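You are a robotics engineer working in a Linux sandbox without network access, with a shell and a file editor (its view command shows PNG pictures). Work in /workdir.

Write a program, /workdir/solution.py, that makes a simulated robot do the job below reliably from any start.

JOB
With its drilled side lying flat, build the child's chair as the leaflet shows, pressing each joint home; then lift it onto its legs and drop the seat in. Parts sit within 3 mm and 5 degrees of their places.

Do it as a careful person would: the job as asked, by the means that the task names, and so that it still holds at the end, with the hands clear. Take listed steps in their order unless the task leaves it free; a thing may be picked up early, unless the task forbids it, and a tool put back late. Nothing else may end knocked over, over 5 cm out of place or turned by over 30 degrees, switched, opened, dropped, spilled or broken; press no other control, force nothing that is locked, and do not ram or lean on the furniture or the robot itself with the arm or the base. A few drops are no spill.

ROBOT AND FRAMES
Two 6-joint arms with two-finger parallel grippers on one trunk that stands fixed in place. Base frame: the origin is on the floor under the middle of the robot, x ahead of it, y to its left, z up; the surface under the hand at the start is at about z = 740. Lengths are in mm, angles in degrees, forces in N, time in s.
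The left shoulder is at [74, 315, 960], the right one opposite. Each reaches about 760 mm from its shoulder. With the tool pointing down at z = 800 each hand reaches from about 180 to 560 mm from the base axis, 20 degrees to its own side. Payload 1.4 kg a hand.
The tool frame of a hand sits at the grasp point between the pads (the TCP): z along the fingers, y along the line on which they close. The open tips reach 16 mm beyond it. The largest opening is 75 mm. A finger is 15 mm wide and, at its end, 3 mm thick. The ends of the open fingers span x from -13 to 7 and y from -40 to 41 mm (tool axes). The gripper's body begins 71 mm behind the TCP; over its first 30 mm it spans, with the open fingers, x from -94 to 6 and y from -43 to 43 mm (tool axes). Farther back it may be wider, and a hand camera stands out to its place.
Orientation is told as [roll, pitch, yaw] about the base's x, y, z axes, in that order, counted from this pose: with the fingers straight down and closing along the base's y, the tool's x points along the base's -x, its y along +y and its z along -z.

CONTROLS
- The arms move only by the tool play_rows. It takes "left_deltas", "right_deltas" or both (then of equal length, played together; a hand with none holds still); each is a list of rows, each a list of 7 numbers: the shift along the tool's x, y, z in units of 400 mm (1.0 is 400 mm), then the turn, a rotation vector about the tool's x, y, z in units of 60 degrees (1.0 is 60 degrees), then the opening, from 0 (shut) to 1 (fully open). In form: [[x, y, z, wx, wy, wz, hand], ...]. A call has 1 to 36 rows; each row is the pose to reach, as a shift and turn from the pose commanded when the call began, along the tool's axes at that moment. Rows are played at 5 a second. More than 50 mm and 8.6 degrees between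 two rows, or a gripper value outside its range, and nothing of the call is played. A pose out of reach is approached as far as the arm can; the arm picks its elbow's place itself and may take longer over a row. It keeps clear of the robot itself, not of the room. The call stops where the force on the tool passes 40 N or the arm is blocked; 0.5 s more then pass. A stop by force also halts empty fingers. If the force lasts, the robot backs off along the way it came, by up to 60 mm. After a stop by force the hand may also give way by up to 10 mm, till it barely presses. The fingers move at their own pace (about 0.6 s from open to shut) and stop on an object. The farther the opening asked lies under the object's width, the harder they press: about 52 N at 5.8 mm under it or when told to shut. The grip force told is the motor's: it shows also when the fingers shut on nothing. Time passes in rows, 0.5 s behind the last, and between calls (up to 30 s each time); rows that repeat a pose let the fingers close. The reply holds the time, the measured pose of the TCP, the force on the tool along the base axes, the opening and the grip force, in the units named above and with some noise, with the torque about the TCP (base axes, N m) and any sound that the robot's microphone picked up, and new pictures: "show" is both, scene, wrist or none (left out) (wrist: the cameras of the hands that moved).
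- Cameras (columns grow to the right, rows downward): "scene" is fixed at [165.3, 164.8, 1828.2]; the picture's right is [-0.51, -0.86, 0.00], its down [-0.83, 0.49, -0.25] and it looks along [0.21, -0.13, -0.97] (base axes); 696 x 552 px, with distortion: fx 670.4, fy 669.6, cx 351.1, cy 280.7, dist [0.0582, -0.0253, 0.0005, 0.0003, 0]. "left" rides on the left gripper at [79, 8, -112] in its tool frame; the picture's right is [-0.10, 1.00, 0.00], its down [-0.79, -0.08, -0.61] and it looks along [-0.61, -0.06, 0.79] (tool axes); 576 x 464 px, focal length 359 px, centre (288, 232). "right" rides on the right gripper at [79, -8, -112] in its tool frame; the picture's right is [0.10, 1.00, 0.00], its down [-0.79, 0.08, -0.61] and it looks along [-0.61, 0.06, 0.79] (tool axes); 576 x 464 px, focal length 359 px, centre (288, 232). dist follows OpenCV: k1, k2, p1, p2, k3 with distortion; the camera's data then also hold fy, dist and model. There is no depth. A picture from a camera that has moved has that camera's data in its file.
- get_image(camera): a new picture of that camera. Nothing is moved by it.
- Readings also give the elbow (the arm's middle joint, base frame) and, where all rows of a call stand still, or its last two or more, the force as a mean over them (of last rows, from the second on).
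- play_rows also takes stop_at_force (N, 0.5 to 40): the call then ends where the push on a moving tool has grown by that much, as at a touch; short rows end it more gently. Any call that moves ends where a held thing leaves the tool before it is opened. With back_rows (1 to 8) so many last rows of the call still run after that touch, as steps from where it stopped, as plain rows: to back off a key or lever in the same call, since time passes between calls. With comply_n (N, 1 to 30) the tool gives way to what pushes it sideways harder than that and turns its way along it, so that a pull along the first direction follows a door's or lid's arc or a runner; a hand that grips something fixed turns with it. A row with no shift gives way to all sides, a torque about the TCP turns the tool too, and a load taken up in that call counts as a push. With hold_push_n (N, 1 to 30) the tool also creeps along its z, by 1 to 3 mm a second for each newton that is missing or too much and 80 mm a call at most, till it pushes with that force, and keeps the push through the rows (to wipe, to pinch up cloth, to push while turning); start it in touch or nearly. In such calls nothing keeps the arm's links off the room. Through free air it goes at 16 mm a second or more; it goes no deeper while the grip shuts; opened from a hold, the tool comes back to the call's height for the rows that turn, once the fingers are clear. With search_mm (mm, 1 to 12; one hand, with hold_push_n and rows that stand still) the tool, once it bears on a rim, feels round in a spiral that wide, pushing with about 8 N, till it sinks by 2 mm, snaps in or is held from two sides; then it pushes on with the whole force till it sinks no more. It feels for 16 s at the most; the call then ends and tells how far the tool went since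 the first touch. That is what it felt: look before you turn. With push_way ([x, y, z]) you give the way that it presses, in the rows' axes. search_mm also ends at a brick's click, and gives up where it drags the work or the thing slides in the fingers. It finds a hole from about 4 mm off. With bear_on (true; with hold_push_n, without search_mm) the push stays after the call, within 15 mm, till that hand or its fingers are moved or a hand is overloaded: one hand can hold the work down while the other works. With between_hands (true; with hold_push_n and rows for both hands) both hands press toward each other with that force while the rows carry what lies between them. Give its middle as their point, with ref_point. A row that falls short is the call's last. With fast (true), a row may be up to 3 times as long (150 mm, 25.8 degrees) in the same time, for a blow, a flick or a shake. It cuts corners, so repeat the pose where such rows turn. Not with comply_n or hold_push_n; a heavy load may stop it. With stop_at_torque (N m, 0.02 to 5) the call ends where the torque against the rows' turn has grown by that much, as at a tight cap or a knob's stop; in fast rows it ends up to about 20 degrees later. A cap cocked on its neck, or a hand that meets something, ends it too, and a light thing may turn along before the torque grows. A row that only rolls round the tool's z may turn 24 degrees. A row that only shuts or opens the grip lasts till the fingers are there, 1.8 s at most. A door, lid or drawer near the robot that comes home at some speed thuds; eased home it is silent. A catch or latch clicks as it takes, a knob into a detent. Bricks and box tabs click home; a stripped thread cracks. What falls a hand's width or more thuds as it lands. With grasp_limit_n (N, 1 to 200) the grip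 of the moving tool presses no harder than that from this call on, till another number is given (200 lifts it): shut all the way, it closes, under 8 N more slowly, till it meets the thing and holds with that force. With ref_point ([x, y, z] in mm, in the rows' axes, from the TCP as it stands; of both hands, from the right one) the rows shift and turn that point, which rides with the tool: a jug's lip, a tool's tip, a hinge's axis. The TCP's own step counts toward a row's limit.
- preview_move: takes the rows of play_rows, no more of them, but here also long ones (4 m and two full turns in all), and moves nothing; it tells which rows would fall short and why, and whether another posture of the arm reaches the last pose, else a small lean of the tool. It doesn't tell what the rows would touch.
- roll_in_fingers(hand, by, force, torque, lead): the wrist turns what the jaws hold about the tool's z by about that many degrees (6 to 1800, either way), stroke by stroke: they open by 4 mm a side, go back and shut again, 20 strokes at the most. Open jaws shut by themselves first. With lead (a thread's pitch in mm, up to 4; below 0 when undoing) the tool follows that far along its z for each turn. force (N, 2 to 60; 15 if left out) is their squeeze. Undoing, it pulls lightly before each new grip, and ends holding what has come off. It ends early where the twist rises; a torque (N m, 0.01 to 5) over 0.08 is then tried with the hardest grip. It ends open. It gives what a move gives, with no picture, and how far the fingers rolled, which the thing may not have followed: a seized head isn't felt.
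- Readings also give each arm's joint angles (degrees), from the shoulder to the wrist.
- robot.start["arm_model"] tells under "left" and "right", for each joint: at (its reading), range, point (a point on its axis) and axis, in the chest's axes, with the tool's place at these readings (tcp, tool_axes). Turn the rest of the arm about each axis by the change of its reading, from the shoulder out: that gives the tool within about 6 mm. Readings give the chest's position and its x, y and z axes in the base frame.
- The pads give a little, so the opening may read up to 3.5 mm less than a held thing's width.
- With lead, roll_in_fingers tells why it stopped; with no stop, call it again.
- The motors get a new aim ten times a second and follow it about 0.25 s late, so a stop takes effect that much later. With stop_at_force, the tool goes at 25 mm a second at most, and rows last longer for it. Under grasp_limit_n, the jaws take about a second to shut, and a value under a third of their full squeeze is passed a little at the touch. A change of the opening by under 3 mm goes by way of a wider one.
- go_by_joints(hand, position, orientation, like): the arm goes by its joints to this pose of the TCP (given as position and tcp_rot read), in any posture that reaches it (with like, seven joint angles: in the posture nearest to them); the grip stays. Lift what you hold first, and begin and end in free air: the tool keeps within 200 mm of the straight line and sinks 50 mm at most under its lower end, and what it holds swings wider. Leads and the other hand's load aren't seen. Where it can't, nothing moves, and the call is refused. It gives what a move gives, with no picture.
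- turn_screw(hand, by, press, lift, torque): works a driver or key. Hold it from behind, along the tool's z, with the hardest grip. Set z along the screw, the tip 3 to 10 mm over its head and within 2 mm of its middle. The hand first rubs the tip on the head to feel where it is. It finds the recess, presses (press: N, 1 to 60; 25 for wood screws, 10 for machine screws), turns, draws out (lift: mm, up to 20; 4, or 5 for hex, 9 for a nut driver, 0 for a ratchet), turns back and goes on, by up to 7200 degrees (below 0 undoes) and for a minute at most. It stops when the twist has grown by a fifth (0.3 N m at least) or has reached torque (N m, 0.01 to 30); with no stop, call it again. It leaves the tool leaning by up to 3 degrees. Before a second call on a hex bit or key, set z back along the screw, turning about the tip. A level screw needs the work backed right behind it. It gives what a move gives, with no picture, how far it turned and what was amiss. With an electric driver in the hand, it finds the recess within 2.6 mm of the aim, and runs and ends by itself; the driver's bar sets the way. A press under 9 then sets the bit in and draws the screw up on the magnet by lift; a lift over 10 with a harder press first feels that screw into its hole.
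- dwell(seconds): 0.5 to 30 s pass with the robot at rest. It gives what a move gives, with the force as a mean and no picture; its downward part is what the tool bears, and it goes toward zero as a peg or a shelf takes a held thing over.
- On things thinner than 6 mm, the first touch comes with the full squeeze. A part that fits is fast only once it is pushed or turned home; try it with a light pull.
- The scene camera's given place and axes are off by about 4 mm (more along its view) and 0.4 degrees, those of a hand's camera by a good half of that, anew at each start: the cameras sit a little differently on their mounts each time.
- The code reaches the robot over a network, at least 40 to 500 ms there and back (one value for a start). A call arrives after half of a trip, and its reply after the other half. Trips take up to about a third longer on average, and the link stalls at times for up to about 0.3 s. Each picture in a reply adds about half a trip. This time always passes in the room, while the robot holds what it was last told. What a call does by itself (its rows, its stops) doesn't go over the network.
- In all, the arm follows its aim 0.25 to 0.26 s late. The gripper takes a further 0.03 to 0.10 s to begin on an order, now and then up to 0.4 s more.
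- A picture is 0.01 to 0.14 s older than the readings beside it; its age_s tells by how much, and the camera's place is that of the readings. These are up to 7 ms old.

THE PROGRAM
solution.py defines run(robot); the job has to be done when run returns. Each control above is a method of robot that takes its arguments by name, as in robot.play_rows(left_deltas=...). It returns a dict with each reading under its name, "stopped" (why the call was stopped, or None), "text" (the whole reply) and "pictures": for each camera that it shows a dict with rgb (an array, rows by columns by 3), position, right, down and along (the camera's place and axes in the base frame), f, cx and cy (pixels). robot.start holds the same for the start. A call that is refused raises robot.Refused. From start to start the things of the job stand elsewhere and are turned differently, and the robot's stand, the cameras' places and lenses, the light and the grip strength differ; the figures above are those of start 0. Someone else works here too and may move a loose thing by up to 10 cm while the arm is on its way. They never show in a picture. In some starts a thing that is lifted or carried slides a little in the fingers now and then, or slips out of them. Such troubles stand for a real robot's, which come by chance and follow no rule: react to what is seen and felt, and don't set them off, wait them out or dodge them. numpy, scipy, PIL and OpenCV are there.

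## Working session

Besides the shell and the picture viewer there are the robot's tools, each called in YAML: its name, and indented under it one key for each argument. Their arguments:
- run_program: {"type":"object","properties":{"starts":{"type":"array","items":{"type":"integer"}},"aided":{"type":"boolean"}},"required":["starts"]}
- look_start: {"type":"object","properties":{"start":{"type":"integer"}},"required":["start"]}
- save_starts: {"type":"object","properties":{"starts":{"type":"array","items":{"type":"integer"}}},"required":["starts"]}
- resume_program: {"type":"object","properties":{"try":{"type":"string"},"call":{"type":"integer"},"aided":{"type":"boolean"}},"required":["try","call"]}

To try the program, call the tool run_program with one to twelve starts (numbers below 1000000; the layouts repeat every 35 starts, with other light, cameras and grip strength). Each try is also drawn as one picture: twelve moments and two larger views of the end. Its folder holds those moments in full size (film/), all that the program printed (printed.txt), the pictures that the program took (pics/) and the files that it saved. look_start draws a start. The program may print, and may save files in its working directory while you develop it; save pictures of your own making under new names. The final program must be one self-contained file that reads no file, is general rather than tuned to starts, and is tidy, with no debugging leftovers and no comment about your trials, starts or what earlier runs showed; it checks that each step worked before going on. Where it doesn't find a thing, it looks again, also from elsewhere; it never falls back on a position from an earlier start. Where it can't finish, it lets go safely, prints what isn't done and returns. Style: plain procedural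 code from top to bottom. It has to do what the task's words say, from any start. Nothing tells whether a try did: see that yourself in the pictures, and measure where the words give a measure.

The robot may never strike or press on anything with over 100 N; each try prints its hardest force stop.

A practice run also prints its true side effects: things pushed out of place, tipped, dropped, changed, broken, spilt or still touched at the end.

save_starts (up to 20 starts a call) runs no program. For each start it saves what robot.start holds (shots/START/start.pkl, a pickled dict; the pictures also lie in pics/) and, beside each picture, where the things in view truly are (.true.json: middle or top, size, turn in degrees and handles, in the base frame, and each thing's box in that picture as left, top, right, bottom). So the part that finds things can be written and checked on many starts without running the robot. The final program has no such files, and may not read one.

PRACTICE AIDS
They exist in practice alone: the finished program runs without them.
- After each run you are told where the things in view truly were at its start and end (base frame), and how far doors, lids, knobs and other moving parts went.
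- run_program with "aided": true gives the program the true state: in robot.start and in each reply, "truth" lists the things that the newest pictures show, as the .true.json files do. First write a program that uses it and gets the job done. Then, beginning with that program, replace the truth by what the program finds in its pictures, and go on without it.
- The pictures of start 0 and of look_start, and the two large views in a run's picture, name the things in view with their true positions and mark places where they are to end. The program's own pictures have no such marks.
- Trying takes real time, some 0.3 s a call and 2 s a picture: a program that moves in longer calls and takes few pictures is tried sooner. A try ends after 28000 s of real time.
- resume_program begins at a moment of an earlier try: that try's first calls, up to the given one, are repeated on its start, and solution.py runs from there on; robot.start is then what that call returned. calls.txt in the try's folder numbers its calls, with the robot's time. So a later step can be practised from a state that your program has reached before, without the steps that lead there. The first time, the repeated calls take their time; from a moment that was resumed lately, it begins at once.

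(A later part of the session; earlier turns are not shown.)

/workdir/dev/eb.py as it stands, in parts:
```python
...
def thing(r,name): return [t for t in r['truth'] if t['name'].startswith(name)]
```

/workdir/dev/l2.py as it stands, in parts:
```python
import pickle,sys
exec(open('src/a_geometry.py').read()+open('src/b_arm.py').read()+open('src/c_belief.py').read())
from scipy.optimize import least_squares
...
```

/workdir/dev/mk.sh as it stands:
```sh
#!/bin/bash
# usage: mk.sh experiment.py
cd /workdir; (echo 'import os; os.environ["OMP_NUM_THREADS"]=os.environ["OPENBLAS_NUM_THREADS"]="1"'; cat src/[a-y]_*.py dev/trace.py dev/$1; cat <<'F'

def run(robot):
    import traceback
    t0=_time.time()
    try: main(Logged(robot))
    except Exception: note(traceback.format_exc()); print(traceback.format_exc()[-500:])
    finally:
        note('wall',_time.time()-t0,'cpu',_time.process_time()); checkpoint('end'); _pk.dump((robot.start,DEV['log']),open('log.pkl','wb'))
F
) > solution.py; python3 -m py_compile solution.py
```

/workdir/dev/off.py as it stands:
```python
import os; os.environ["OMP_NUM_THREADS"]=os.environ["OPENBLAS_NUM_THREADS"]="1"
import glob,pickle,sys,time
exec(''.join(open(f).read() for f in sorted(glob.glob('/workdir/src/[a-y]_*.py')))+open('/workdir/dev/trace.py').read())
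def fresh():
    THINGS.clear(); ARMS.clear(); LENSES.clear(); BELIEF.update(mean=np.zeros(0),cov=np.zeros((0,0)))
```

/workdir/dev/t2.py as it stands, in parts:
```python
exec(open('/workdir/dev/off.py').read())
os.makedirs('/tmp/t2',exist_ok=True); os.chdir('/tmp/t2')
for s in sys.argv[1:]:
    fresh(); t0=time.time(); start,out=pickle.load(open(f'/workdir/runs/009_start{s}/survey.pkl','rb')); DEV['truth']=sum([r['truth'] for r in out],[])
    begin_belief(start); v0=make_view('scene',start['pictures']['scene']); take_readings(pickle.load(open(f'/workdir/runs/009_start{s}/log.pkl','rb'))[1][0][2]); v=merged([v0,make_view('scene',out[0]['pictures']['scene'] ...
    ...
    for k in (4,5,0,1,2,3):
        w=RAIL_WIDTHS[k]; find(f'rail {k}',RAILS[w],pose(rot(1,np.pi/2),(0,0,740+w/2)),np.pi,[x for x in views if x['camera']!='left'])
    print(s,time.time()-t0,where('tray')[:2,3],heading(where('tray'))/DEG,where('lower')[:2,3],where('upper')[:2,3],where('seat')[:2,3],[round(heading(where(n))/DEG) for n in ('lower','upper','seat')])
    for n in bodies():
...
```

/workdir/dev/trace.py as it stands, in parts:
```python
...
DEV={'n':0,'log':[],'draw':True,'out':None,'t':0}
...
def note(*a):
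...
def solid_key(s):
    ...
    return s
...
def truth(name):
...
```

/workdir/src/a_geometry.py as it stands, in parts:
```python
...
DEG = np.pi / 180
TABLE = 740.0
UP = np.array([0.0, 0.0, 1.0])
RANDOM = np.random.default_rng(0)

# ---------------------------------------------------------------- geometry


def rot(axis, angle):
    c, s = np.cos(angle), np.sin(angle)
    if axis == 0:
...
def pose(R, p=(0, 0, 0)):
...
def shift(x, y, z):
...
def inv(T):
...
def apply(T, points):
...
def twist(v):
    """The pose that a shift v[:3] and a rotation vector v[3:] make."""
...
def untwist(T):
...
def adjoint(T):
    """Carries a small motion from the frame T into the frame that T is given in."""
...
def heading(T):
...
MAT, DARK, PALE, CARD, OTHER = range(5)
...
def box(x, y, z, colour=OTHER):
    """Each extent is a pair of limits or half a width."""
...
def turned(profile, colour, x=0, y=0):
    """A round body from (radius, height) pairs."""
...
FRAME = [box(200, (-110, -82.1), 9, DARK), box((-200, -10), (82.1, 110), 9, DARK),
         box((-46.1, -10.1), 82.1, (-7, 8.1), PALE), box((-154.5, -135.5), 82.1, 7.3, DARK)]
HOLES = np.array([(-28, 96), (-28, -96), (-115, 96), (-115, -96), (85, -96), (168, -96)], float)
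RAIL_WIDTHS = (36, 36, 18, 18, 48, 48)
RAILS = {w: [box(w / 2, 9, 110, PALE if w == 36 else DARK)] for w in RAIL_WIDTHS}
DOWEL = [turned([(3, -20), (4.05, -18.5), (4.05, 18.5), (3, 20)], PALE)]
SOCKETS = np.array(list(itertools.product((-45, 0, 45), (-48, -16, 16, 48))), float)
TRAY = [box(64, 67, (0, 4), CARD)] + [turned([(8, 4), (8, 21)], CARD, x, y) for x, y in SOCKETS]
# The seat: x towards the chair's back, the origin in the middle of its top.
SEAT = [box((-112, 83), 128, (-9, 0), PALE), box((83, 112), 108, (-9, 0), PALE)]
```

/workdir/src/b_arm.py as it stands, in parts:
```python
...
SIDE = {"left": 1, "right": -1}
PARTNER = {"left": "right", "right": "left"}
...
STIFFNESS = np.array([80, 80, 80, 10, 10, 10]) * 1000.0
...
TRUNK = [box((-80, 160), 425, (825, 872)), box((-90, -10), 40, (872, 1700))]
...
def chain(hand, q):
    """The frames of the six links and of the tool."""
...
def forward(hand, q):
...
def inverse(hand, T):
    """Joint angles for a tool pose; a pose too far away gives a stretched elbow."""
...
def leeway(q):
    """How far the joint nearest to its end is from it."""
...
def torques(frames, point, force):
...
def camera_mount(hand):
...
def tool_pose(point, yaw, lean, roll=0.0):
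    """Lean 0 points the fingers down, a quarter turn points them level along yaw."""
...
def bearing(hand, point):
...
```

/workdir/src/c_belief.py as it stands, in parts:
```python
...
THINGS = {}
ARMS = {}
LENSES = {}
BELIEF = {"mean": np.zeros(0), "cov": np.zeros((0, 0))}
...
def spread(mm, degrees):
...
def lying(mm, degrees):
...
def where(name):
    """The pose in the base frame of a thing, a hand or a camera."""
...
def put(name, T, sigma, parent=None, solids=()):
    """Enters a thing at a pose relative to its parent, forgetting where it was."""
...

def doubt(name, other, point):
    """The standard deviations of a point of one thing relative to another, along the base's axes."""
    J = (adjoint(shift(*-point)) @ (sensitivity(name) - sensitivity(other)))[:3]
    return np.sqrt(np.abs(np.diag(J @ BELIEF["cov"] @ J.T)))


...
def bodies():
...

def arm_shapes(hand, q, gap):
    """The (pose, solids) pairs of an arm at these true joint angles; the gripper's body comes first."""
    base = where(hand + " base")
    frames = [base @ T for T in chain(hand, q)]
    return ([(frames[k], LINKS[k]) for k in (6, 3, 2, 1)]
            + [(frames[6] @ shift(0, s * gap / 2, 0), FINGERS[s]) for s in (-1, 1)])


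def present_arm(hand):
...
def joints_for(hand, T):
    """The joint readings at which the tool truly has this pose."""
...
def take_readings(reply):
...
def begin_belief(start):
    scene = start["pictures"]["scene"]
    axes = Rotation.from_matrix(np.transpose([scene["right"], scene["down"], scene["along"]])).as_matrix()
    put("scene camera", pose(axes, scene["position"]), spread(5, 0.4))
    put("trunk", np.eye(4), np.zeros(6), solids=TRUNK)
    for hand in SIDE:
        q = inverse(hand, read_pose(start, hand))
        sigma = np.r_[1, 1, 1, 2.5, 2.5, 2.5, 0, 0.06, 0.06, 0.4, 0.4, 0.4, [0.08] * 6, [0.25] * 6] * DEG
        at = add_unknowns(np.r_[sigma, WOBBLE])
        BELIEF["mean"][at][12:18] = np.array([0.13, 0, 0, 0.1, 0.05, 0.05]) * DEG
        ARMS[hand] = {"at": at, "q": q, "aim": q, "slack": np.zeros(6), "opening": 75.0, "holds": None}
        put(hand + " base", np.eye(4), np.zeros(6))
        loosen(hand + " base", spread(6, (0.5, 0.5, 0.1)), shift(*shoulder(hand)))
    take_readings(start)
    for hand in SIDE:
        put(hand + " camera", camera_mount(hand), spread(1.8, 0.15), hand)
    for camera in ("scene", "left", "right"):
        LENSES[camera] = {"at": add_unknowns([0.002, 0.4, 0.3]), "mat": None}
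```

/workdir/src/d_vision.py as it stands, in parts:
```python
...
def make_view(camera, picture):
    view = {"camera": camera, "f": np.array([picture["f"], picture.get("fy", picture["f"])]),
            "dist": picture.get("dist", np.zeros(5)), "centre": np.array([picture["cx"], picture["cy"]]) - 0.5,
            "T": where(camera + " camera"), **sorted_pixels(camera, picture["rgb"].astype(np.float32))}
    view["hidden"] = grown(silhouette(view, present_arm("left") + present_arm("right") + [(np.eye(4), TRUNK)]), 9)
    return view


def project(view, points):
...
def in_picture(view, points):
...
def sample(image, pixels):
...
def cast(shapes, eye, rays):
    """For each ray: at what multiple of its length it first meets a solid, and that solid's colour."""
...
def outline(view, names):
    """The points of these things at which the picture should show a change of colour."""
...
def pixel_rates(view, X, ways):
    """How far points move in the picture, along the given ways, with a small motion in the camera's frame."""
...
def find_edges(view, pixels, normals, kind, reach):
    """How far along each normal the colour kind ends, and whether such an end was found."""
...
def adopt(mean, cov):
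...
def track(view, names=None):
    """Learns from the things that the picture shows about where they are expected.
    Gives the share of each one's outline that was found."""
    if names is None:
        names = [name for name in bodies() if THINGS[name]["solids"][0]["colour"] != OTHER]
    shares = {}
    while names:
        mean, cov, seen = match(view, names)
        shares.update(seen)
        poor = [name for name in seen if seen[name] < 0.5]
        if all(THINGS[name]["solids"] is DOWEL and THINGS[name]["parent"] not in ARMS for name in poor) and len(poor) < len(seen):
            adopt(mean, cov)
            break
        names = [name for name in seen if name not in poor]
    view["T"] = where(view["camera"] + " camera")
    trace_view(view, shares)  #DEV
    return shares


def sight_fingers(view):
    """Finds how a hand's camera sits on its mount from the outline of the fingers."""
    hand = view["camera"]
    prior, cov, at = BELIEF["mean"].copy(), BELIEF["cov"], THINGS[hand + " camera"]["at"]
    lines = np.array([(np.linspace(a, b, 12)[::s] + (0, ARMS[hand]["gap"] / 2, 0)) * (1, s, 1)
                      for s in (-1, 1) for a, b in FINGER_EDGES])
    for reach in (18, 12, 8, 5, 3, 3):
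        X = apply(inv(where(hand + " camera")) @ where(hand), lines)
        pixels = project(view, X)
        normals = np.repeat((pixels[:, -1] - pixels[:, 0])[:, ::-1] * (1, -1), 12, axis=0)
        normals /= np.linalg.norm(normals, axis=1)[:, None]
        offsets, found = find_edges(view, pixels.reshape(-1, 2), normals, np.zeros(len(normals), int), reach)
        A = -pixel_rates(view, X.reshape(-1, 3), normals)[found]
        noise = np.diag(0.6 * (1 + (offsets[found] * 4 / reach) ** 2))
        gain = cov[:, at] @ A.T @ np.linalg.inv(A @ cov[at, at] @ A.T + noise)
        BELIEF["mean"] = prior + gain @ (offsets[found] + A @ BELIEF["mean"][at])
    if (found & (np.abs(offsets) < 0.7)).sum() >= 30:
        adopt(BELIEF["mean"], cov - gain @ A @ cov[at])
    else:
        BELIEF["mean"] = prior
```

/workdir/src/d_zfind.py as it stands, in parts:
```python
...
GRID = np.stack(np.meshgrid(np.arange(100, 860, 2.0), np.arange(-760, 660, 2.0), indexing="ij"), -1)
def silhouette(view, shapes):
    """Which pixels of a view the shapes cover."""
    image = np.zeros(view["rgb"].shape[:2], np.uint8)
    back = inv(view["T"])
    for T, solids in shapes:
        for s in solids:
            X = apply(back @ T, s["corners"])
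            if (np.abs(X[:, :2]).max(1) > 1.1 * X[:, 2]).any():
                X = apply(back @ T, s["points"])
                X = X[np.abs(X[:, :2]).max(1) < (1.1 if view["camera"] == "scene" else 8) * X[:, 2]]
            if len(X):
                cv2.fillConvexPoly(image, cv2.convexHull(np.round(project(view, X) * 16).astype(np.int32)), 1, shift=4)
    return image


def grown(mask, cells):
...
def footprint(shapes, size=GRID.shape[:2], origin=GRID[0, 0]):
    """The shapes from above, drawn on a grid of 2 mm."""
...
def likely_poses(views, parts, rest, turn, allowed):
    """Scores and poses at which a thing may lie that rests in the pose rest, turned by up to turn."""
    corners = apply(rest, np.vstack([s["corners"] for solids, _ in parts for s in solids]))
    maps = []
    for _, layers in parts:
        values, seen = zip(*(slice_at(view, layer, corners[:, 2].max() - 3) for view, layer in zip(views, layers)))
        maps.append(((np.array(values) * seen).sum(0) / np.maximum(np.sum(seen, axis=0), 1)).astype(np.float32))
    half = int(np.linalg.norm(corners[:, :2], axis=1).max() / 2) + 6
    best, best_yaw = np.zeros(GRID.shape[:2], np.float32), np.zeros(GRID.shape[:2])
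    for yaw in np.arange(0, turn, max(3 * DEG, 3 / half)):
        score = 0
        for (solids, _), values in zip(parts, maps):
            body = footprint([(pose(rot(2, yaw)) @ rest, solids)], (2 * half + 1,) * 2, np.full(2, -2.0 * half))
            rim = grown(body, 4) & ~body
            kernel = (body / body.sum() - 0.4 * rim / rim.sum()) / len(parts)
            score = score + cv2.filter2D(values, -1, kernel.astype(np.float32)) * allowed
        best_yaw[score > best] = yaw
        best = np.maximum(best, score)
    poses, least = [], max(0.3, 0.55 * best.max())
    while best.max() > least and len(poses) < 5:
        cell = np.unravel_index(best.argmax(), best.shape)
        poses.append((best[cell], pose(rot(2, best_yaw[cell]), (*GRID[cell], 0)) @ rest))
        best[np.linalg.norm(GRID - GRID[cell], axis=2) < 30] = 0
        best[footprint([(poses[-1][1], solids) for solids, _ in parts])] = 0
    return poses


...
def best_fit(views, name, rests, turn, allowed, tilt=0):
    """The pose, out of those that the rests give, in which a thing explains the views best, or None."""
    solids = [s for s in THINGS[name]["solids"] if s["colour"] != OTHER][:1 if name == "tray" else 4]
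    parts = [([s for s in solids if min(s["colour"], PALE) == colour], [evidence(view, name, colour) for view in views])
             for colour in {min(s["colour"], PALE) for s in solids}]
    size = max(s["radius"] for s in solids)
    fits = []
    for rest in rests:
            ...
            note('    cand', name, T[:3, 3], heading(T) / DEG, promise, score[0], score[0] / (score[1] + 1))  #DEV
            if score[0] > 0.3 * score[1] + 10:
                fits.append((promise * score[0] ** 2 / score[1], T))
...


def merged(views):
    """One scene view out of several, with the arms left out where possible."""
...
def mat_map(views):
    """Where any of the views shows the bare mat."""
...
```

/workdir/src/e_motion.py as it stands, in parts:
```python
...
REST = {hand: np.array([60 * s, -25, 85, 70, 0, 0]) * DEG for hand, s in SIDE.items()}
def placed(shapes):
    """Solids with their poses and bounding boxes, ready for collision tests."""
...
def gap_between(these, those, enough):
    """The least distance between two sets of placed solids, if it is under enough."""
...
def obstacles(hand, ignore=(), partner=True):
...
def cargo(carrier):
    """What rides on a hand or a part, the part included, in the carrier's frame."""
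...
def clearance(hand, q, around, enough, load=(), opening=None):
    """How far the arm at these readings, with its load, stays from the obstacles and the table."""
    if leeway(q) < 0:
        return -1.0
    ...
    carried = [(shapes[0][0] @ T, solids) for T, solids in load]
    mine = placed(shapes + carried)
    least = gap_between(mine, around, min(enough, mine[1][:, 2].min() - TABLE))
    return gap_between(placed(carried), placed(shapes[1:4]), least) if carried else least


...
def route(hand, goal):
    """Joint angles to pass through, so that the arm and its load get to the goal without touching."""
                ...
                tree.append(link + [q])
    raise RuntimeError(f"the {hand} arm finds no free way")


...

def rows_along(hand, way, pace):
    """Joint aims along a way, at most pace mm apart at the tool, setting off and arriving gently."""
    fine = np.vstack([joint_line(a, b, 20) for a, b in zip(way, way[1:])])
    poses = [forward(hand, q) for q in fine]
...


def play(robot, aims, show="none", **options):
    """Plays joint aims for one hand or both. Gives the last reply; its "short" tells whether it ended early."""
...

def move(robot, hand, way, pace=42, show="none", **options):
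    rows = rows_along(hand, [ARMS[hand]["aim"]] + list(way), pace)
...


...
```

View /workdir/v/m.png

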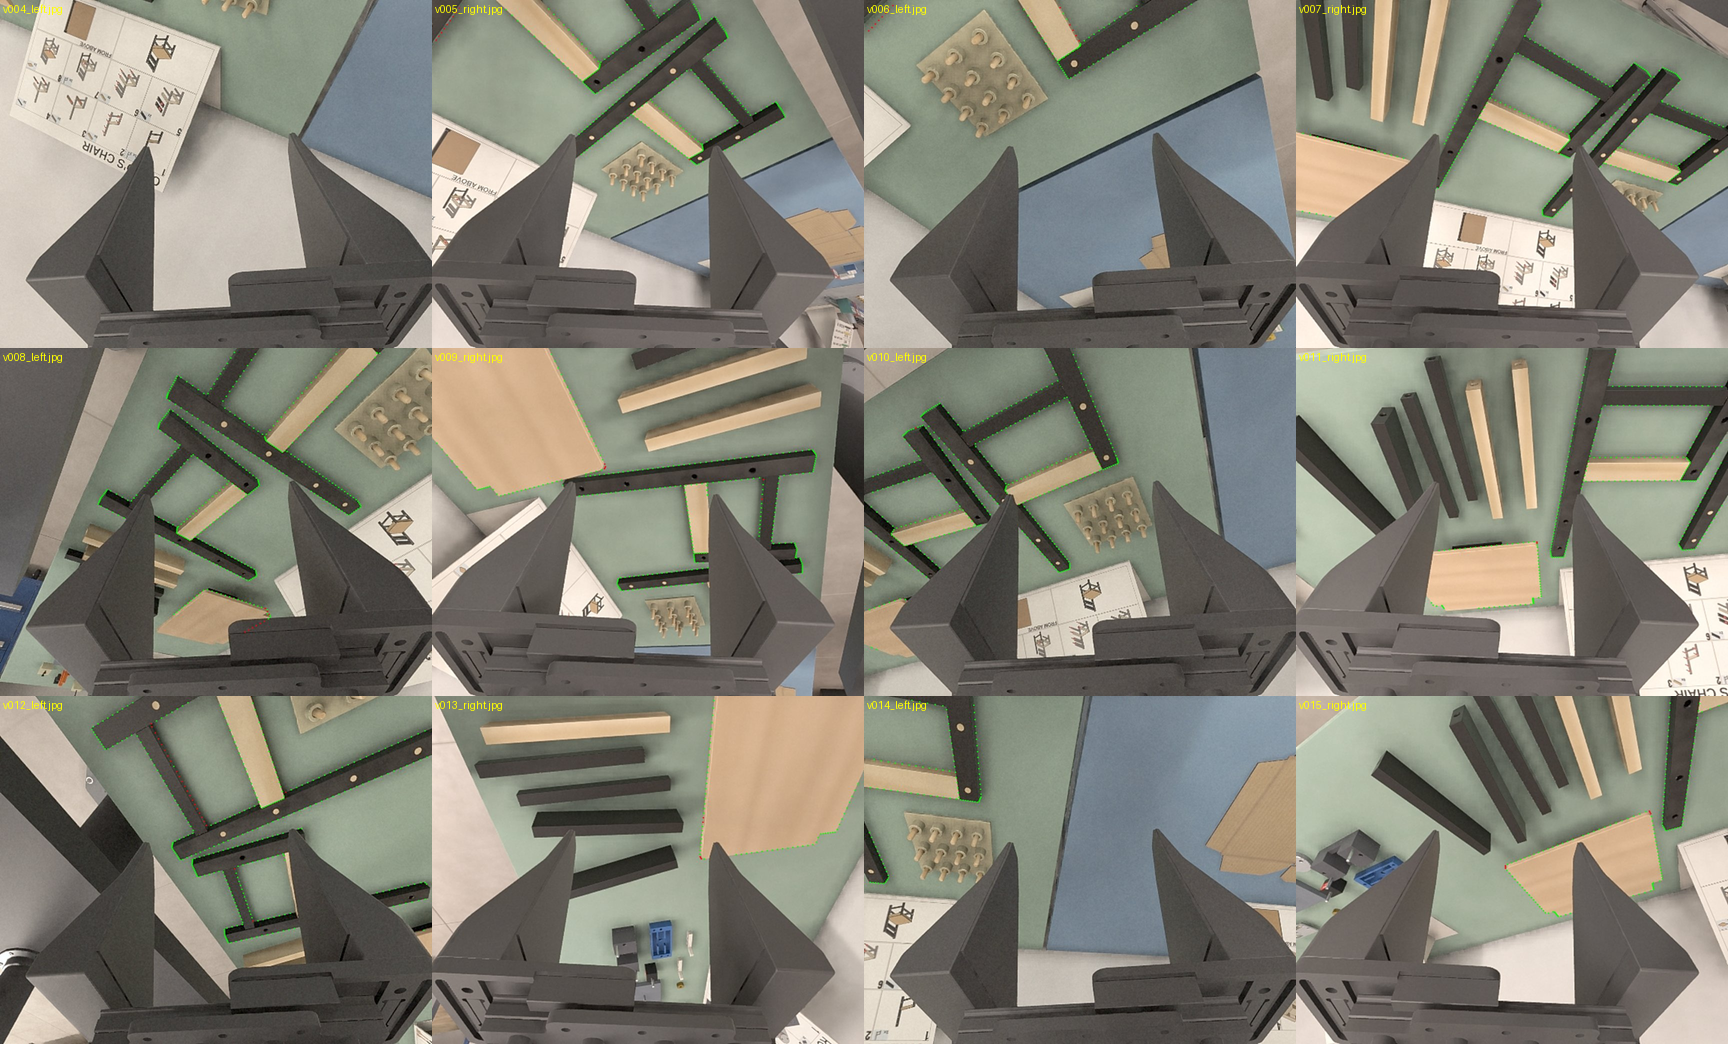

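```bash
cd /workdir; export OMP_NUM_THREADS=1; python3 - <<'E'
s=open('src/d_vision.py').read()
s=s.replace('''    view["hidden"] = grown(silhouette(view, present_arm("left") + present_arm("right") + [(np.eye(4), TRUNK)]), 9)
''','''    rows, columns = view["rgb"].shape[:2]
    pixels = np.dstack(np.meshgrid(np.arange(3.5, columns, 8), np.arange(3.5, rows, 8)))
    rays = np.dstack([(pixels - view["centre"]) / view["f"], np.ones(pixels.shape[:2])])
    rays[..., :2] += (pixels - project(view, rays)) / view["f"]
    robot = present_arm("left") + present_arm("right") + [(np.eye(4), TRUNK)]
    met = np.isfinite(cast(robot, view["T"][:3, 3], rays.reshape(-1, 3) @ view["T"][:3, :3].T)[0])
    view["hidden"] = cv2.resize(grown(met.reshape(rays.shape[:2]), 1).astype(np.uint8), (columns, rows)) > 0
''')
open('src/d_vision.py','w').write(s)
s=open('src/d_zfind.py').read()
s=s.replace('''(1.1 if view["camera"] == "scene" else 8)''','1.1')
open('src/d_zfind.py','w').write(s)
E
python3 dev/t2.py 8 | cut -c1-120; grep "cand r" /tmp/t2/notes.txt | cut -c1-150 | head -12; python3 - <<'E'
import cv2,numpy as np,glob
a=cv2.imread('/workdir/runs/009_start8/pics/004_right.png'); print(sorted(glob.glob('/workdir/runs/009_start8/pics/*right.png')))
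b=cv2.imread('/workdir/runs/006_start0/pics/034_left.png')
c=cv2.imread(sorted(glob.glob('/workdir/runs/009_start31/pics/*right.png'))[2])
cv2.imwrite('/workdir/v/m.png',np.hstack([cv2.resize(a[280:420,190:400],None,fx=3,fy=3),cv2.resize(b[290:430,0:210],None,fx=3,fy=3),cv2.resize(c[280:420,190:400],None,fx=3,fy=3)])[::-1,::-1])
E
```

```text
8 33.29767918586731 [541.16 180.32] 0.14966450755337538 [ 439.76 -137.66] [441.98 124.19] [ 624.46 -431.01] [-7, 0, 0]
   [ 372.31 -600.  ] no truth
   [ 376.47 -498.96] no truth
   [ 358.17 -367.21] rail 0: true [359.0, -365.0, 758.0] yaw -91.0 tilt 90 est-true [-0.83 -2.21 -0.  ] es
   [ 341.88 -306.47] rail 1: true [343.0, -305.0, 758.0] yaw -90.0 tilt 90 est-true [-1.12 -1.47  0.  ] es
   [ 325.77 -408.82] no truth
   [ 362.93 -453.  ] no truth
[0s c0]     cand rail 4 [ 378.33 -498.48  764.  ] 174.63 1.25 12010.87 0.69
[0s c0]     cand rail 4 [ 372.31 -600.    764.  ] 11.03 1.16 15843.26 0.8
[0s c0]     cand rail 4 [ 301.92 -403.53  764.  ] -2.99 0.85 -280.68 -0.01
[0s c0]     cand rail 4 [ 363.05 -452.23  764.  ] -0.13 0.74 -2347.8 -0.09
[0s c0]     cand rail 5 [ 378.18 -498.63  764.  ] 174.55 1.25 12068.3 0.7
[0s c0]     cand rail 5 [ 305.17 -404.41  764.  ] -1.99 0.85 -349.62 -0.01
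[0s c0]     cand rail 5 [ 362.66 -452.85  764.  ] 0.04 0.74 -2266.9 -0.09
[0s c0]     cand rail 0 [ 340.62 -306.75  758.  ] 0.13 1.26 18185.17 0.95
[0s c0]     cand rail 0 [ 357.84 -366.68  758.  ] -0.86 1.22 26904.4 0.97
[0s c0]     cand rail 1 [ 341.15 -306.89  758.  ] -0.5 1.26 18060.99 0.95
[0s c0]     cand rail 2 [ 325.37 -408.    749.  ] 0.15 1.49 13552.6 0.74
[0s c0]     cand rail 2 [ 362.7  -452.56  749.  ] -0.02 1.4 12770.78 0.76
['/workdir/runs/009_start8/pics/000_right.png', '/workdir/runs/009_start8/pics/003_right.png', '/workdir/runs/009_start8/pics/004_right.png', '/workdir/runs/009_start8/pics/006_right.png', '/workdir/runs/009_start8/pics/007_right.png', '/workdir/runs/009_start8/pics/009_right.png', '/workdir/runs/009_start8/pics/011_right.png', '/workdir/runs/009_start8/pics/013_right.png']
```

View /workdir/v/m.png

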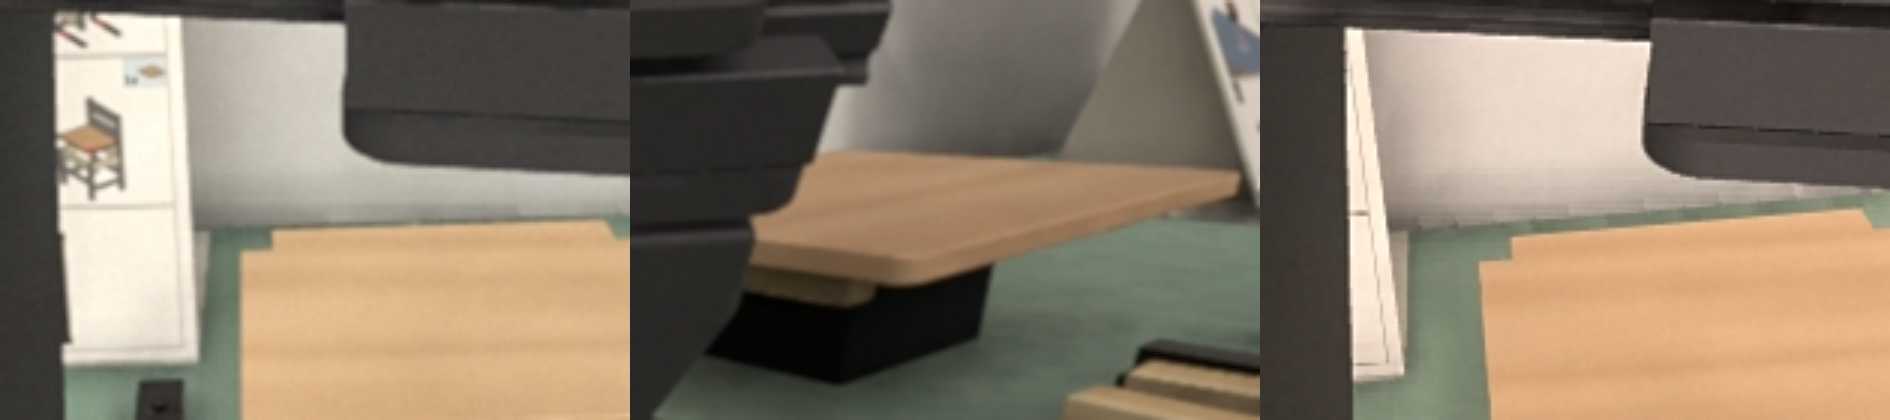

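```bash
cd /workdir; export OMP_NUM_THREADS=1; cat > dev/dims.py <<'E'
ROWS={}
def collect(view,names):
    for n in names:
        l=outline(view,[n])
        if len(l['X'])<6: continue
        t,g=find_edges(view,l['pixels'],l['normals'],l['kind'],7); t=t-np.c_[l['kind']==1,l['kind']>1]@BELIEF['mean'][LENSES[view['camera']]['at']][1:]
        M=inv(where(view['camera']+' camera'))@where(n); P=apply(inv(M),l['X']); R=pixel_rates(view,l['X'],l['normals'])[:,:3]@M[:3,:3]
        S=[s for s in THINGS[n]['solids'] if len(s['planes'])<=10]
        A=np.hstack([(np.abs(P@s['planes'][:,:3].T+s['planes'][:,3])<.05)*((P@s['planes'][:,:3].T+s['planes'][:,3]).max(1)<.05)[:,None]*(R@s['planes'][:,:3].T) for s in S])
        ROWS.setdefault(str(solid_key(THINGS[n]['solids'])),[np.vstack([s['planes'] for s in S])]).append(np.c_[A,t][g&(abs(A).sum(1)>0)])
def report():
    for k,(pl,*r) in ROWS.items():
        r=np.vstack(r); A,b=r[:,:-1],r[:,-1]; w=np.ones(len(b))
        for _ in range(15): H=A.T@(A*w[:,None])+np.eye(A.shape[1])*.3; x=np.linalg.solve(H,A.T@(w*b)); w=1/(1+((b-A@x)/.7)**2)**2
        print(k,len(b))
        print('  ',' '.join(f"{'xyz'[abs(p[:3]).argmax()]}{-p[3]*p[abs(p[:3]).argmax()]:.1f}>{(d-p[3])*p[abs(p[:3]).argmax()]:.1f}" for p,d,s in zip(pl,x,np.diag(np.linalg.inv(H))) if s<.2))
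E
python3 - <<'E'
s=open('dev/t2.py').read()
s=s.replace("os.makedirs","exec(open('/workdir/dev/dims.py').read()); os.makedirs")
s=s.replace("    print(s,time","""    put('tray',shift(*where('tray')[:3,3]),lying(3,1))
    for k,(x,y) in enumerate(SOCKETS): put(f'dowel {k}',shift(x,y,25),spread(.3,.5),'tray',DOWEL)
    for rep in (0,1):
      for k in (6,4,3,2,5,1):
        take_readings(out[k])
        for h in SIDE:
            w=make_view(h,out[k]['pictures'][h]); track(w,[n for n in bodies() if n not in('tray','trunk')])
            if rep: collect(w,[n for n in bodies() if n[:2] not in('do','tr') or n=='tray'])
    print(s,time""")+"report()\n"
open('dev/t3.py','w').write(s)
E
python3 dev/t3.py 0 8 30 11 | grep -v "^   \[" | cut -c1-400
```

```text
0 39.31916522979736 [491.49 330.89] -0.005791438383219127 [373.43 262.71] [419.6    3.43] [ 589.76 -295.25] [0, 3, -90]
8 43.36847138404846 [541.61 179.21] 0.13499792328808877 [ 439.77 -137.85] [442.01 124.  ] [ 624.54 -431.24] [-7, 0, 0]
30 44.2528076171875 [498.79 182.2 ] -0.019875055637032152 [398.9 127.3] [ 374.26 -129.56] [ 569.7 -423.6] [0, -1, 98]
11 43.36295175552368 [488.37 380.13] 0.1538273247591843 [370.69  36.08] [372.35 305.34] [ 572.07 -230.26] [0, -4, 0]
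SEAT 1406
   x-112.0>-112.0 y-128.0>-128.0 z-9.0>-8.9 z-0.0>-0.1 y128.0>128.0 x83.0>83.5 y-108.0>-107.9 z-0.0>0.1 y108.0>108.0 x112.0>111.7
FRAME 8828
   x-200.0>-200.0 y-110.0>-110.0 z-9.0>-8.9 z9.0>8.8 y-82.1>-82.1 x200.0>200.1 x-200.0>-200.0 y82.1>82.0 z-9.0>-8.8 z9.0>8.7 y110.0>110.1 x-10.0>-10.0 x-46.1>-46.1 y-82.1>-82.2 z-7.0>-6.9 z8.1>8.0 y82.1>82.3 x-10.1>-10.1 x-154.5>-154.8 z-7.3>-8.0 z7.3>7.0 x-135.5>-135.1
TRAY 1043
   x-64.0>-65.0 y-67.0>-67.8 z0.0>4.0 z4.0>4.8 y67.0>67.9 x64.0>64.9
R36 2640
   x-18.0>-18.1 y-9.0>-9.0 z-110.0>-110.0 z110.0>110.0 y9.0>9.1 x18.0>18.0
R48 2078
   x-24.0>-23.9 y-9.0>-9.0 z-110.0>-110.0 z110.0>110.0 y9.0>9.0 x24.0>23.9
R18 2095
   x-9.0>-9.0 y-9.0>-9.0 z-110.0>-110.0 z110.0>110.0 y9.0>9.0 x9.0>9.1
```

```bash
cd /workdir; export OMP_NUM_THREADS=1; python3 - <<'E'
def sub(f,a,b):
    s=open(f).read(); assert a in s,(f,a); open(f,'w').write(s.replace(a,b))
sub('src/a_geometry.py','box((-154.5, -135.5), 82.1, 7.3, DARK)','box((-154.8, -135.2), 82.1, (-7.8, 7.2), DARK)')
sub('src/a_geometry.py','[box(64, 67, (0, 4), CARD)] + [turned([(8, 4), (8, 21)]','[box(65, 68, (3.5, 4.8), CARD)] + [turned([(9, 4), (9, 21)]')
sub('src/a_geometry.py','SEAT = [box((-112, 83), 128, (-9, 0), PALE), box((83, 112)','SEAT = [box((-112, 83.5), 128, (-9, 0), PALE), box((83.5, 112)')
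sub('src/c_belief.py','''        ARMS[hand] = {"at": at, "q": q, "aim": q, "slack": np.zeros(6), "opening": 75.0, "holds": None}''',
'''        ARMS[hand] = {"at": at, "q": q, "aim": q, "slack": np.zeros(6), "bias": np.zeros(6), "opening": 75.0,
                      "holds": None, "burden": (np.zeros(3), 0.0)}''')
sub('src/c_belief.py','def doubt(','''def relabel(name, S):
    """Turns the frame of a symmetric thing within the thing."""
    A, at = adjoint(inv(S)), THINGS[name]["at"]
    BELIEF["cov"][at] = A @ BELIEF["cov"][at]
    BELIEF["cov"][:, at] = BELIEF["cov"][:, at] @ A.T
    THINGS[name]["T"] = THINGS[name]["T"] @ S


def doubt(''')
sub('src/e_motion.py','''    mine = placed(shapes + carried)
    least = gap_between(mine, around, min(enough, mine[1][:, 2].min() - TABLE))
    return gap_between(placed(carried), placed(shapes[1:4]), least) if carried else least
''','''    least = gap_between(placed(carried), placed(shapes[1:4]), enough) if carried else enough
    for mine, grace in ((placed(shapes[:4]), 0), (placed(shapes[4:] + carried), 7)):
        least = grace + gap_between(mine, around, min(least - grace, mine[1][:, 2].min() - TABLE))
        if least <= grace:
            return -1.0
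    return least
''')
sub('src/e_motion.py','''stays from the obstacles and the table."""''','''stays from the obstacles and the table.
    The fingers and the load may come nearer than the rest, so they count as farther off."""''')
s=open('src/e_motion.py').read()
s=s[:s.index('def move(')]+'''def aim_at(hand, q):
    """The aim at which the soft joints come to rest at these readings, under the hand's burden."""
    frames, (point, weight) = chain(hand, q), ARMS[hand]["burden"]
    return q + ARMS[hand]["bias"] + torques(frames, apply(frames[6], point), UP * weight) / STIFFNESS


def travel(robot, hand, goal, show="none"):
    for _ in range(3):
        way = [ARMS[hand]["aim"]] + [aim_at(hand, q) for q in route(hand, goal)]
        rows = list(rows_along(hand, way, 34 if ARMS[hand]["holds"] else 44))
        reply = play(robot, {hand: rows + rows[-1:] * (show != "none")}, show)
        if not reply["short"]:
            return reply
    raise Mishap(f"the {hand} arm is held up on its way")


def park(robot, hand):
    if np.abs(ARMS[hand]["q"] - REST[hand]).max() > 5 * DEG:
        travel(robot, hand, REST[hand])


def straight(hand, T, pace):
    """Aims that take the tool straight to a pose, by about pace mm a row."""
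    A = forward(hand, ARMS[hand]["aim"])
    v = untwist(inv(A) @ forward(hand, aim_at(hand, joints_for(hand, T))))
    n = int((np.linalg.norm(v[:3]) + 200 * np.linalg.norm(v[3:])) / pace) + 2
    return [inverse(hand, A @ twist(v * k / n)) for k in range(1, n + 1)]


def trembling(rows):
    """Adds a dying tremor, which works the joints loose from their friction."""
    sizes = [1.3] * len(rows) + [1.2, 1.1, 1.0, 0.8, 0]
    rows = rows + rows[-1:] * 5
    return [q + TREMOR * size * (-1) ** (len(rows) - k) for k, (q, size) in enumerate(zip(rows, sizes))]


def glide(robot, hand, T, show="none", pace=14):
    rows = straight(hand, T, pace)
    return play(robot, {hand: rows + rows[-1:] * (show != "none")}, show)


def ease(robot, hand, T, show="none", learn=0.0, pace=7):
    """Goes straight and exactly to a pose. In free air it may learn from how far off the joints end."""
    goal = joints_for(hand, T)
    reply = play(robot, {hand: trembling(straight(hand, T, pace))}, show)
    if not reply["short"]:
        ARMS[hand]["bias"] = np.clip(ARMS[hand]["bias"] + learn * (goal - ARMS[hand]["q"]), -5 * DEG, 5 * DEG)
    note('ease', hand, where(hand)[:3, 3] - T[:3, 3], (ARMS[hand]['q'] - goal) / DEG, 'bias', ARMS[hand]['bias'] / DEG, 'F', ARMS[hand]['force'])  #DEV
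    return reply


def set_jaws(robot, hand, opening):
    ARMS[hand]["opening"] = min(opening, 75)
    return play(robot, {hand: [ARMS[hand]["aim"]] * 2})


def press(robot, hand, point, force):
    """Presses straight down through a point that the hand or its load already touches, and lets up again."""
    arm = ARMS[hand]
    frames = chain(hand, arm["q"])
    give = torques(frames, apply(frames[6] @ inv(where(hand)), point), -UP * force) / STIFFNESS
    return play(robot, {hand: [arm["aim"] + give * s for s in (0.25, 0.5, 0.75, 1, 1, 1, 1, 1, 0.7, 0.35, 0)]})


'''
s=s.replace('''

def rows_along''','''
TREMOR = np.array([0.35, 0.75, -0.8, 0.55, -0.5, 0.55]) * DEG


def rows_along''')
s=s.replace('raise RuntimeError','raise Mishap')
open('src/e_motion.py','w').write(s)
sub('src/a_geometry.py','''RANDOM = np.random.default_rng(0)
''','''RANDOM = np.random.default_rng(0)


class Mishap(Exception):
    """A step did not work out."""

''')
E
cat > src/f_look.py <<'E'
# ---------------------------------------------------------------- looking around

JOB = {}
SURVEY = (((15, -8, 98, 78, 0, 0), (-30, -20, 112, 80, 0, 0)), ((-20, -15, 105, 80, 0, 0), (-3, -20, 112, 80, 0, 0)),
          ((-50, 0, 90, 75, 0, 0), (-20, 12, 80, 80, 0, 70)), ((-35, 12, 80, 80, 0, 70), (-25, 12, 80, 80, 0, -70)),
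          ((-15, 12, 80, 80, 0, -70), (20, -15, 105, 80, 0, 0)), ((60, -25, 85, 70, 0, 0), (45, 5, 85, 75, 0, 0)),
          ((100, -25, 85, 70, 0, 0), (-100, -25, 85, 70, 0, 0)), ((0, -40, 100, 80, 0, 0), (0, -40, 100, 80, 0, 0)))


def picture(robot, camera):
    return make_view(camera, robot.get_image(camera=camera)["pictures"][camera])


def view_in(reply, camera):
    return make_view(camera, reply["pictures"][camera])


def viewpoint(hand, points, distance, way):
    """Joint readings from which a hand's camera sees the points unhindered, looking about along way."""
    target, options = np.mean(points, axis=0), []
    for _ in range(700):
        yaw, lean, roll = RANDOM.uniform((-70, -25, -100), (70, 75, 100)) * DEG
        T, far = tool_pose((0, 0, 0), bearing(hand, target) + yaw, lean, roll), distance * RANDOM.uniform(0.95, 1.45) ** 2
        sight = T[:3, :3] @ (-0.34, 0, 0.94)
        T[:3, 3] = target - far * sight - T[:3, :3] @ camera_mount(hand)[:3, 3]
        q = inverse(hand, T)
        if leeway(q) > 6 * DEG:
            cost = np.linalg.norm(sight - way) + np.log(far) + 0.08 * np.abs(q - ARMS[hand]["q"]).sum()
            options.append((cost, T, target - far * sight))
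    around = obstacles(hand)
    shapes = [(where(n), THINGS[n]["solids"]) for n in bodies()] + present_arm(PARTNER[hand])
    for _, T, eye in sorted(options, key=lambda option: option[0]):
        q = joints_for(hand, T)
        if (cast(shapes, eye, points - eye)[0] > 0.93).mean() > 0.7 and clearance(hand, q, around, 55, cargo(hand)) >= 55:
            return q
    return None


def downward(yaw, dip):
    return np.array([np.cos(yaw) * np.cos(dip), np.sin(yaw) * np.cos(dip), -np.sin(dip)])


def look_at(robot, hand, points, distance, swerve=0.0, dip=55 * DEG):
    """Takes a hand's camera to where it sees the points. Gives the view, or None."""
    points = np.atleast_2d(points)
    q = viewpoint(hand, points, distance, downward(bearing(hand, points[0]) + swerve, dip))
    return None if q is None else view_in(travel(robot, hand, q, "wrist"), hand)


def quarter_turns(T):
    return [pose(rot(2, k * np.pi / 2)) @ T for k in range(4)]


def discover(views, name, solids, rests, turn, allowed):
    """Enters a thing where the views show it, unless it is known already."""
    if name not in bodies():
        put(name, np.eye(4), np.zeros(6), solids=solids)
        T = best_fit(views, name, rests, turn, allowed)
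        if T is None:
            THINGS[name]["lost"] = True
        else:
            put(name, T, lying(6, 1.5))
    return name in bodies()


def convex(mask):
    image = np.zeros(mask.shape, np.uint8)
    cv2.fillConvexPoly(image, cv2.convexHull(cv2.findNonZero(mask.astype(np.uint8))), 1)
    return image > 0


def calibrate(replies):
    """Learns from the wrist pictures of earlier replies, beginning with those that show the most."""
    shots = []
    for reply, hand in itertools.product(replies, SIDE):
        take_readings(reply)
        view = view_in(reply, hand)
        if THINGS[hand + " camera"].get("sighted", 0) < 3:
            THINGS[hand + " camera"]["sighted"] = THINGS[hand + " camera"].get("sighted", 0) + sight_fingers(view)
        shots.append((outline(view, parts_known())["weight"].sum(), reply, view))
    for _, reply, view in sorted(shots, key=lambda shot: -shot[0]):
        take_readings(reply)
        track(view)
    take_readings(replies[-1])
    return [view for _, _, view in shots]


def plug_marks(views, name):
    """How pale a frame is at its holes: plugs show on the side that has none."""
    pale = []
    for view in views:
        seen, pixels = in_picture(view, apply(inv(view["T"]) @ where(name), np.c_[HOLES, np.full(6, 9)][None]))
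        pale.extend(sample(view["kinds"], pixels)[seen & (sample(view["hidden"].astype(np.uint8), pixels) == 0), PALE])
    return np.mean(pale)


def enter_dowels(views):
    """The tray is nearly square: its dowels tell which way it lies."""
    def wood(T):
        masks = [silhouette(view, [(T @ shift(x, y, 25), DOWEL) for x, y in SOCKETS]) & ~view["hidden"] for view in views]
        return sum((view["kinds"][..., 3] * mask).sum() for view, mask in zip(views, masks)) / sum(m.sum() for m in masks)

    note('tray', [wood(where("tray") @ S) for S in quarter_turns(np.eye(4))[:2]])  #DEV
    put("tray", max((where("tray") @ S for S in quarter_turns(np.eye(4))[:2]), key=wood), lying(3, 1))
    for k, (x, y) in enumerate(SOCKETS):
        put(f"dowel {k}", shift(x, y, 25), spread(0.3, 0.5), "tray", DOWEL)


def enter_room(mat):
    """Notes the table's near edge and fences off all beyond the parts that is not bare mat."""
    free = mat | grown(footprint([(where(n), THINGS[n]["solids"]) for n in parts_known()]), 22)
    free = ~grown(~grown(free, 8), 8)
    JOB["table"], JOB["edge"] = convex(mat), GRID[np.argmax(mat.sum(1) > 40), 0, 0]
    first = np.searchsorted(GRID[:, 0, 0], JOB["edge"] + 150)
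    ends = GRID[first + np.argmin(np.vstack([free[first:-1], np.zeros(free.shape[1], bool)]), axis=0), 0, 0]
    fence = [box((ends[k:k + 35].min(), 900), (GRID[0, k, 1], GRID[0, k, 1] + 70), (TABLE, 1000))
             for k in range(0, len(ends) - 35, 35) if ends[k:k + 35].min() > JOB["edge"] + 160]
    put("room", np.eye(4), np.zeros(6), solids=fence)
    note('edge', JOB['edge'], [tuple(s['corners'][0, :2].astype(int).tolist()) for s in fence])  #DEV


def digest(start, replies):
    """Finds all parts, and the errors of the arms, from the pictures of the survey."""
    scenes = []
    for reply in [start] + replies:
        take_readings(reply)
        scenes.append(view_in(reply, "scene"))
    views = [merged(scenes)]
    for _ in range(2):
        table = convex(mat_map(views))
        for name, solids, height in (("seat", SEAT, 69), ("lower", FRAME, 9), ("upper", FRAME, 9)):
            discover(views, name, solids, quarter_turns(shift(0, 0, TABLE + height)), np.pi / 2, table)
        if not parts_known():
            raise Mishap("no part of the chair is in sight")
        track(views[0])
        views[1:] = calibrate(replies)
        if len(parts_known()) == 3:
            break
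    table = convex(mat_map(views))
    discover([v for v in views if v["camera"] != "right"], "tray", TRAY, [shift(0, 0, TABLE)], np.pi / 2, table)
    for k in (4, 5, 0, 1, 2, 3):
        rest = pose(rot(1, np.pi / 2), (0, 0, TABLE + RAIL_WIDTHS[k] / 2))
        discover([v for v in views if v["camera"] != "left"], f"rail {k}", RAILS[RAIL_WIDTHS[k]], [rest], np.pi, table)
    return views


def survey(robot):
    """Looks at the table from several sides, and from further ones if something is missing."""
    begin_belief(robot.start)
    for offset in (0, 12, -12):
        replies = []
        for joints in SURVEY:
            rows = {hand: list(rows_along(hand, [ARMS[hand]["aim"], (q + offset * np.eye(6)[0]) * DEG], 44))
                    for hand, q in zip(SIDE, joints)}
            replies.append(play(robot, {hand: aims + aims[-1:] for hand, aims in rows.items()}, "both"))
        DEV['survey'] = replies; _pk.dump((robot.start, replies), open('survey.pkl', 'wb'))  #DEV
        views = digest(robot.start, replies)
        missing = [name for name, thing in THINGS.items() if thing["lost"]]
        if not missing:
            break
    else:
        raise Mishap("not found: " + ", ".join(missing))
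    conclude(views)


def conclude(views):
    note('plugs', plug_marks(views, "lower"), plug_marks(views, "upper"))  #DEV
    if plug_marks(views, "lower") > plug_marks(views, "upper"):
        THINGS["lower"], THINGS["upper"] = THINGS["upper"], THINGS["lower"]
    enter_dowels([view for view in views if view["camera"] == "left"])
    enter_room(mat_map(views))


E
python3 - <<'E'
def sub(f,a,b):
    s=open(f).read(); assert a in s,(f,a); open(f,'w').write(s.replace(a,b))
sub('src/d_vision.py','''    if names is None:
        names = [name for name in bodies() if THINGS[name]["solids"][0]["colour"] != OTHER]
    shares = {}''','''    names, shares = names or parts_known(), {}''')
sub('src/d_vision.py','''        adopt(BELIEF["mean"], cov - gain @ A @ cov[at])
    else:
        BELIEF["mean"] = prior
''','''        adopt(BELIEF["mean"], cov - gain @ A @ cov[at])
        return True
    BELIEF["mean"] = prior
    return False
''')
sub('src/c_belief.py','def arm_shapes','''def parts_known():
    return [name for name in bodies() if THINGS[name]["solids"][0]["colour"] != OTHER]


def arm_shapes''')
sub('src/d_zfind.py','max(0.3, 0.55 * best.max())','max(0.3, 0.7 * best.max())')
sub('src/d_zfind.py','if score[0] > 0.3 * score[1] + 10:','if score[0] > (0.3, 0.6)[len(solids) > 1] * score[1] + 10:')
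E
cat > dev/e7.py <<'E'
def main(robot):
    survey(robot)
    for n in parts_known():
        if 'dowel' not in n or n=='dowel 0': note(where(n)[:3,3],round(heading(where(n))/DEG),truth(n))
    for h in SIDE: park(robot,h)
E
dev/mk.sh e7.py; rm -rf runs/009_start{3,11,15,16}/pics
```

```text
(no output)
```

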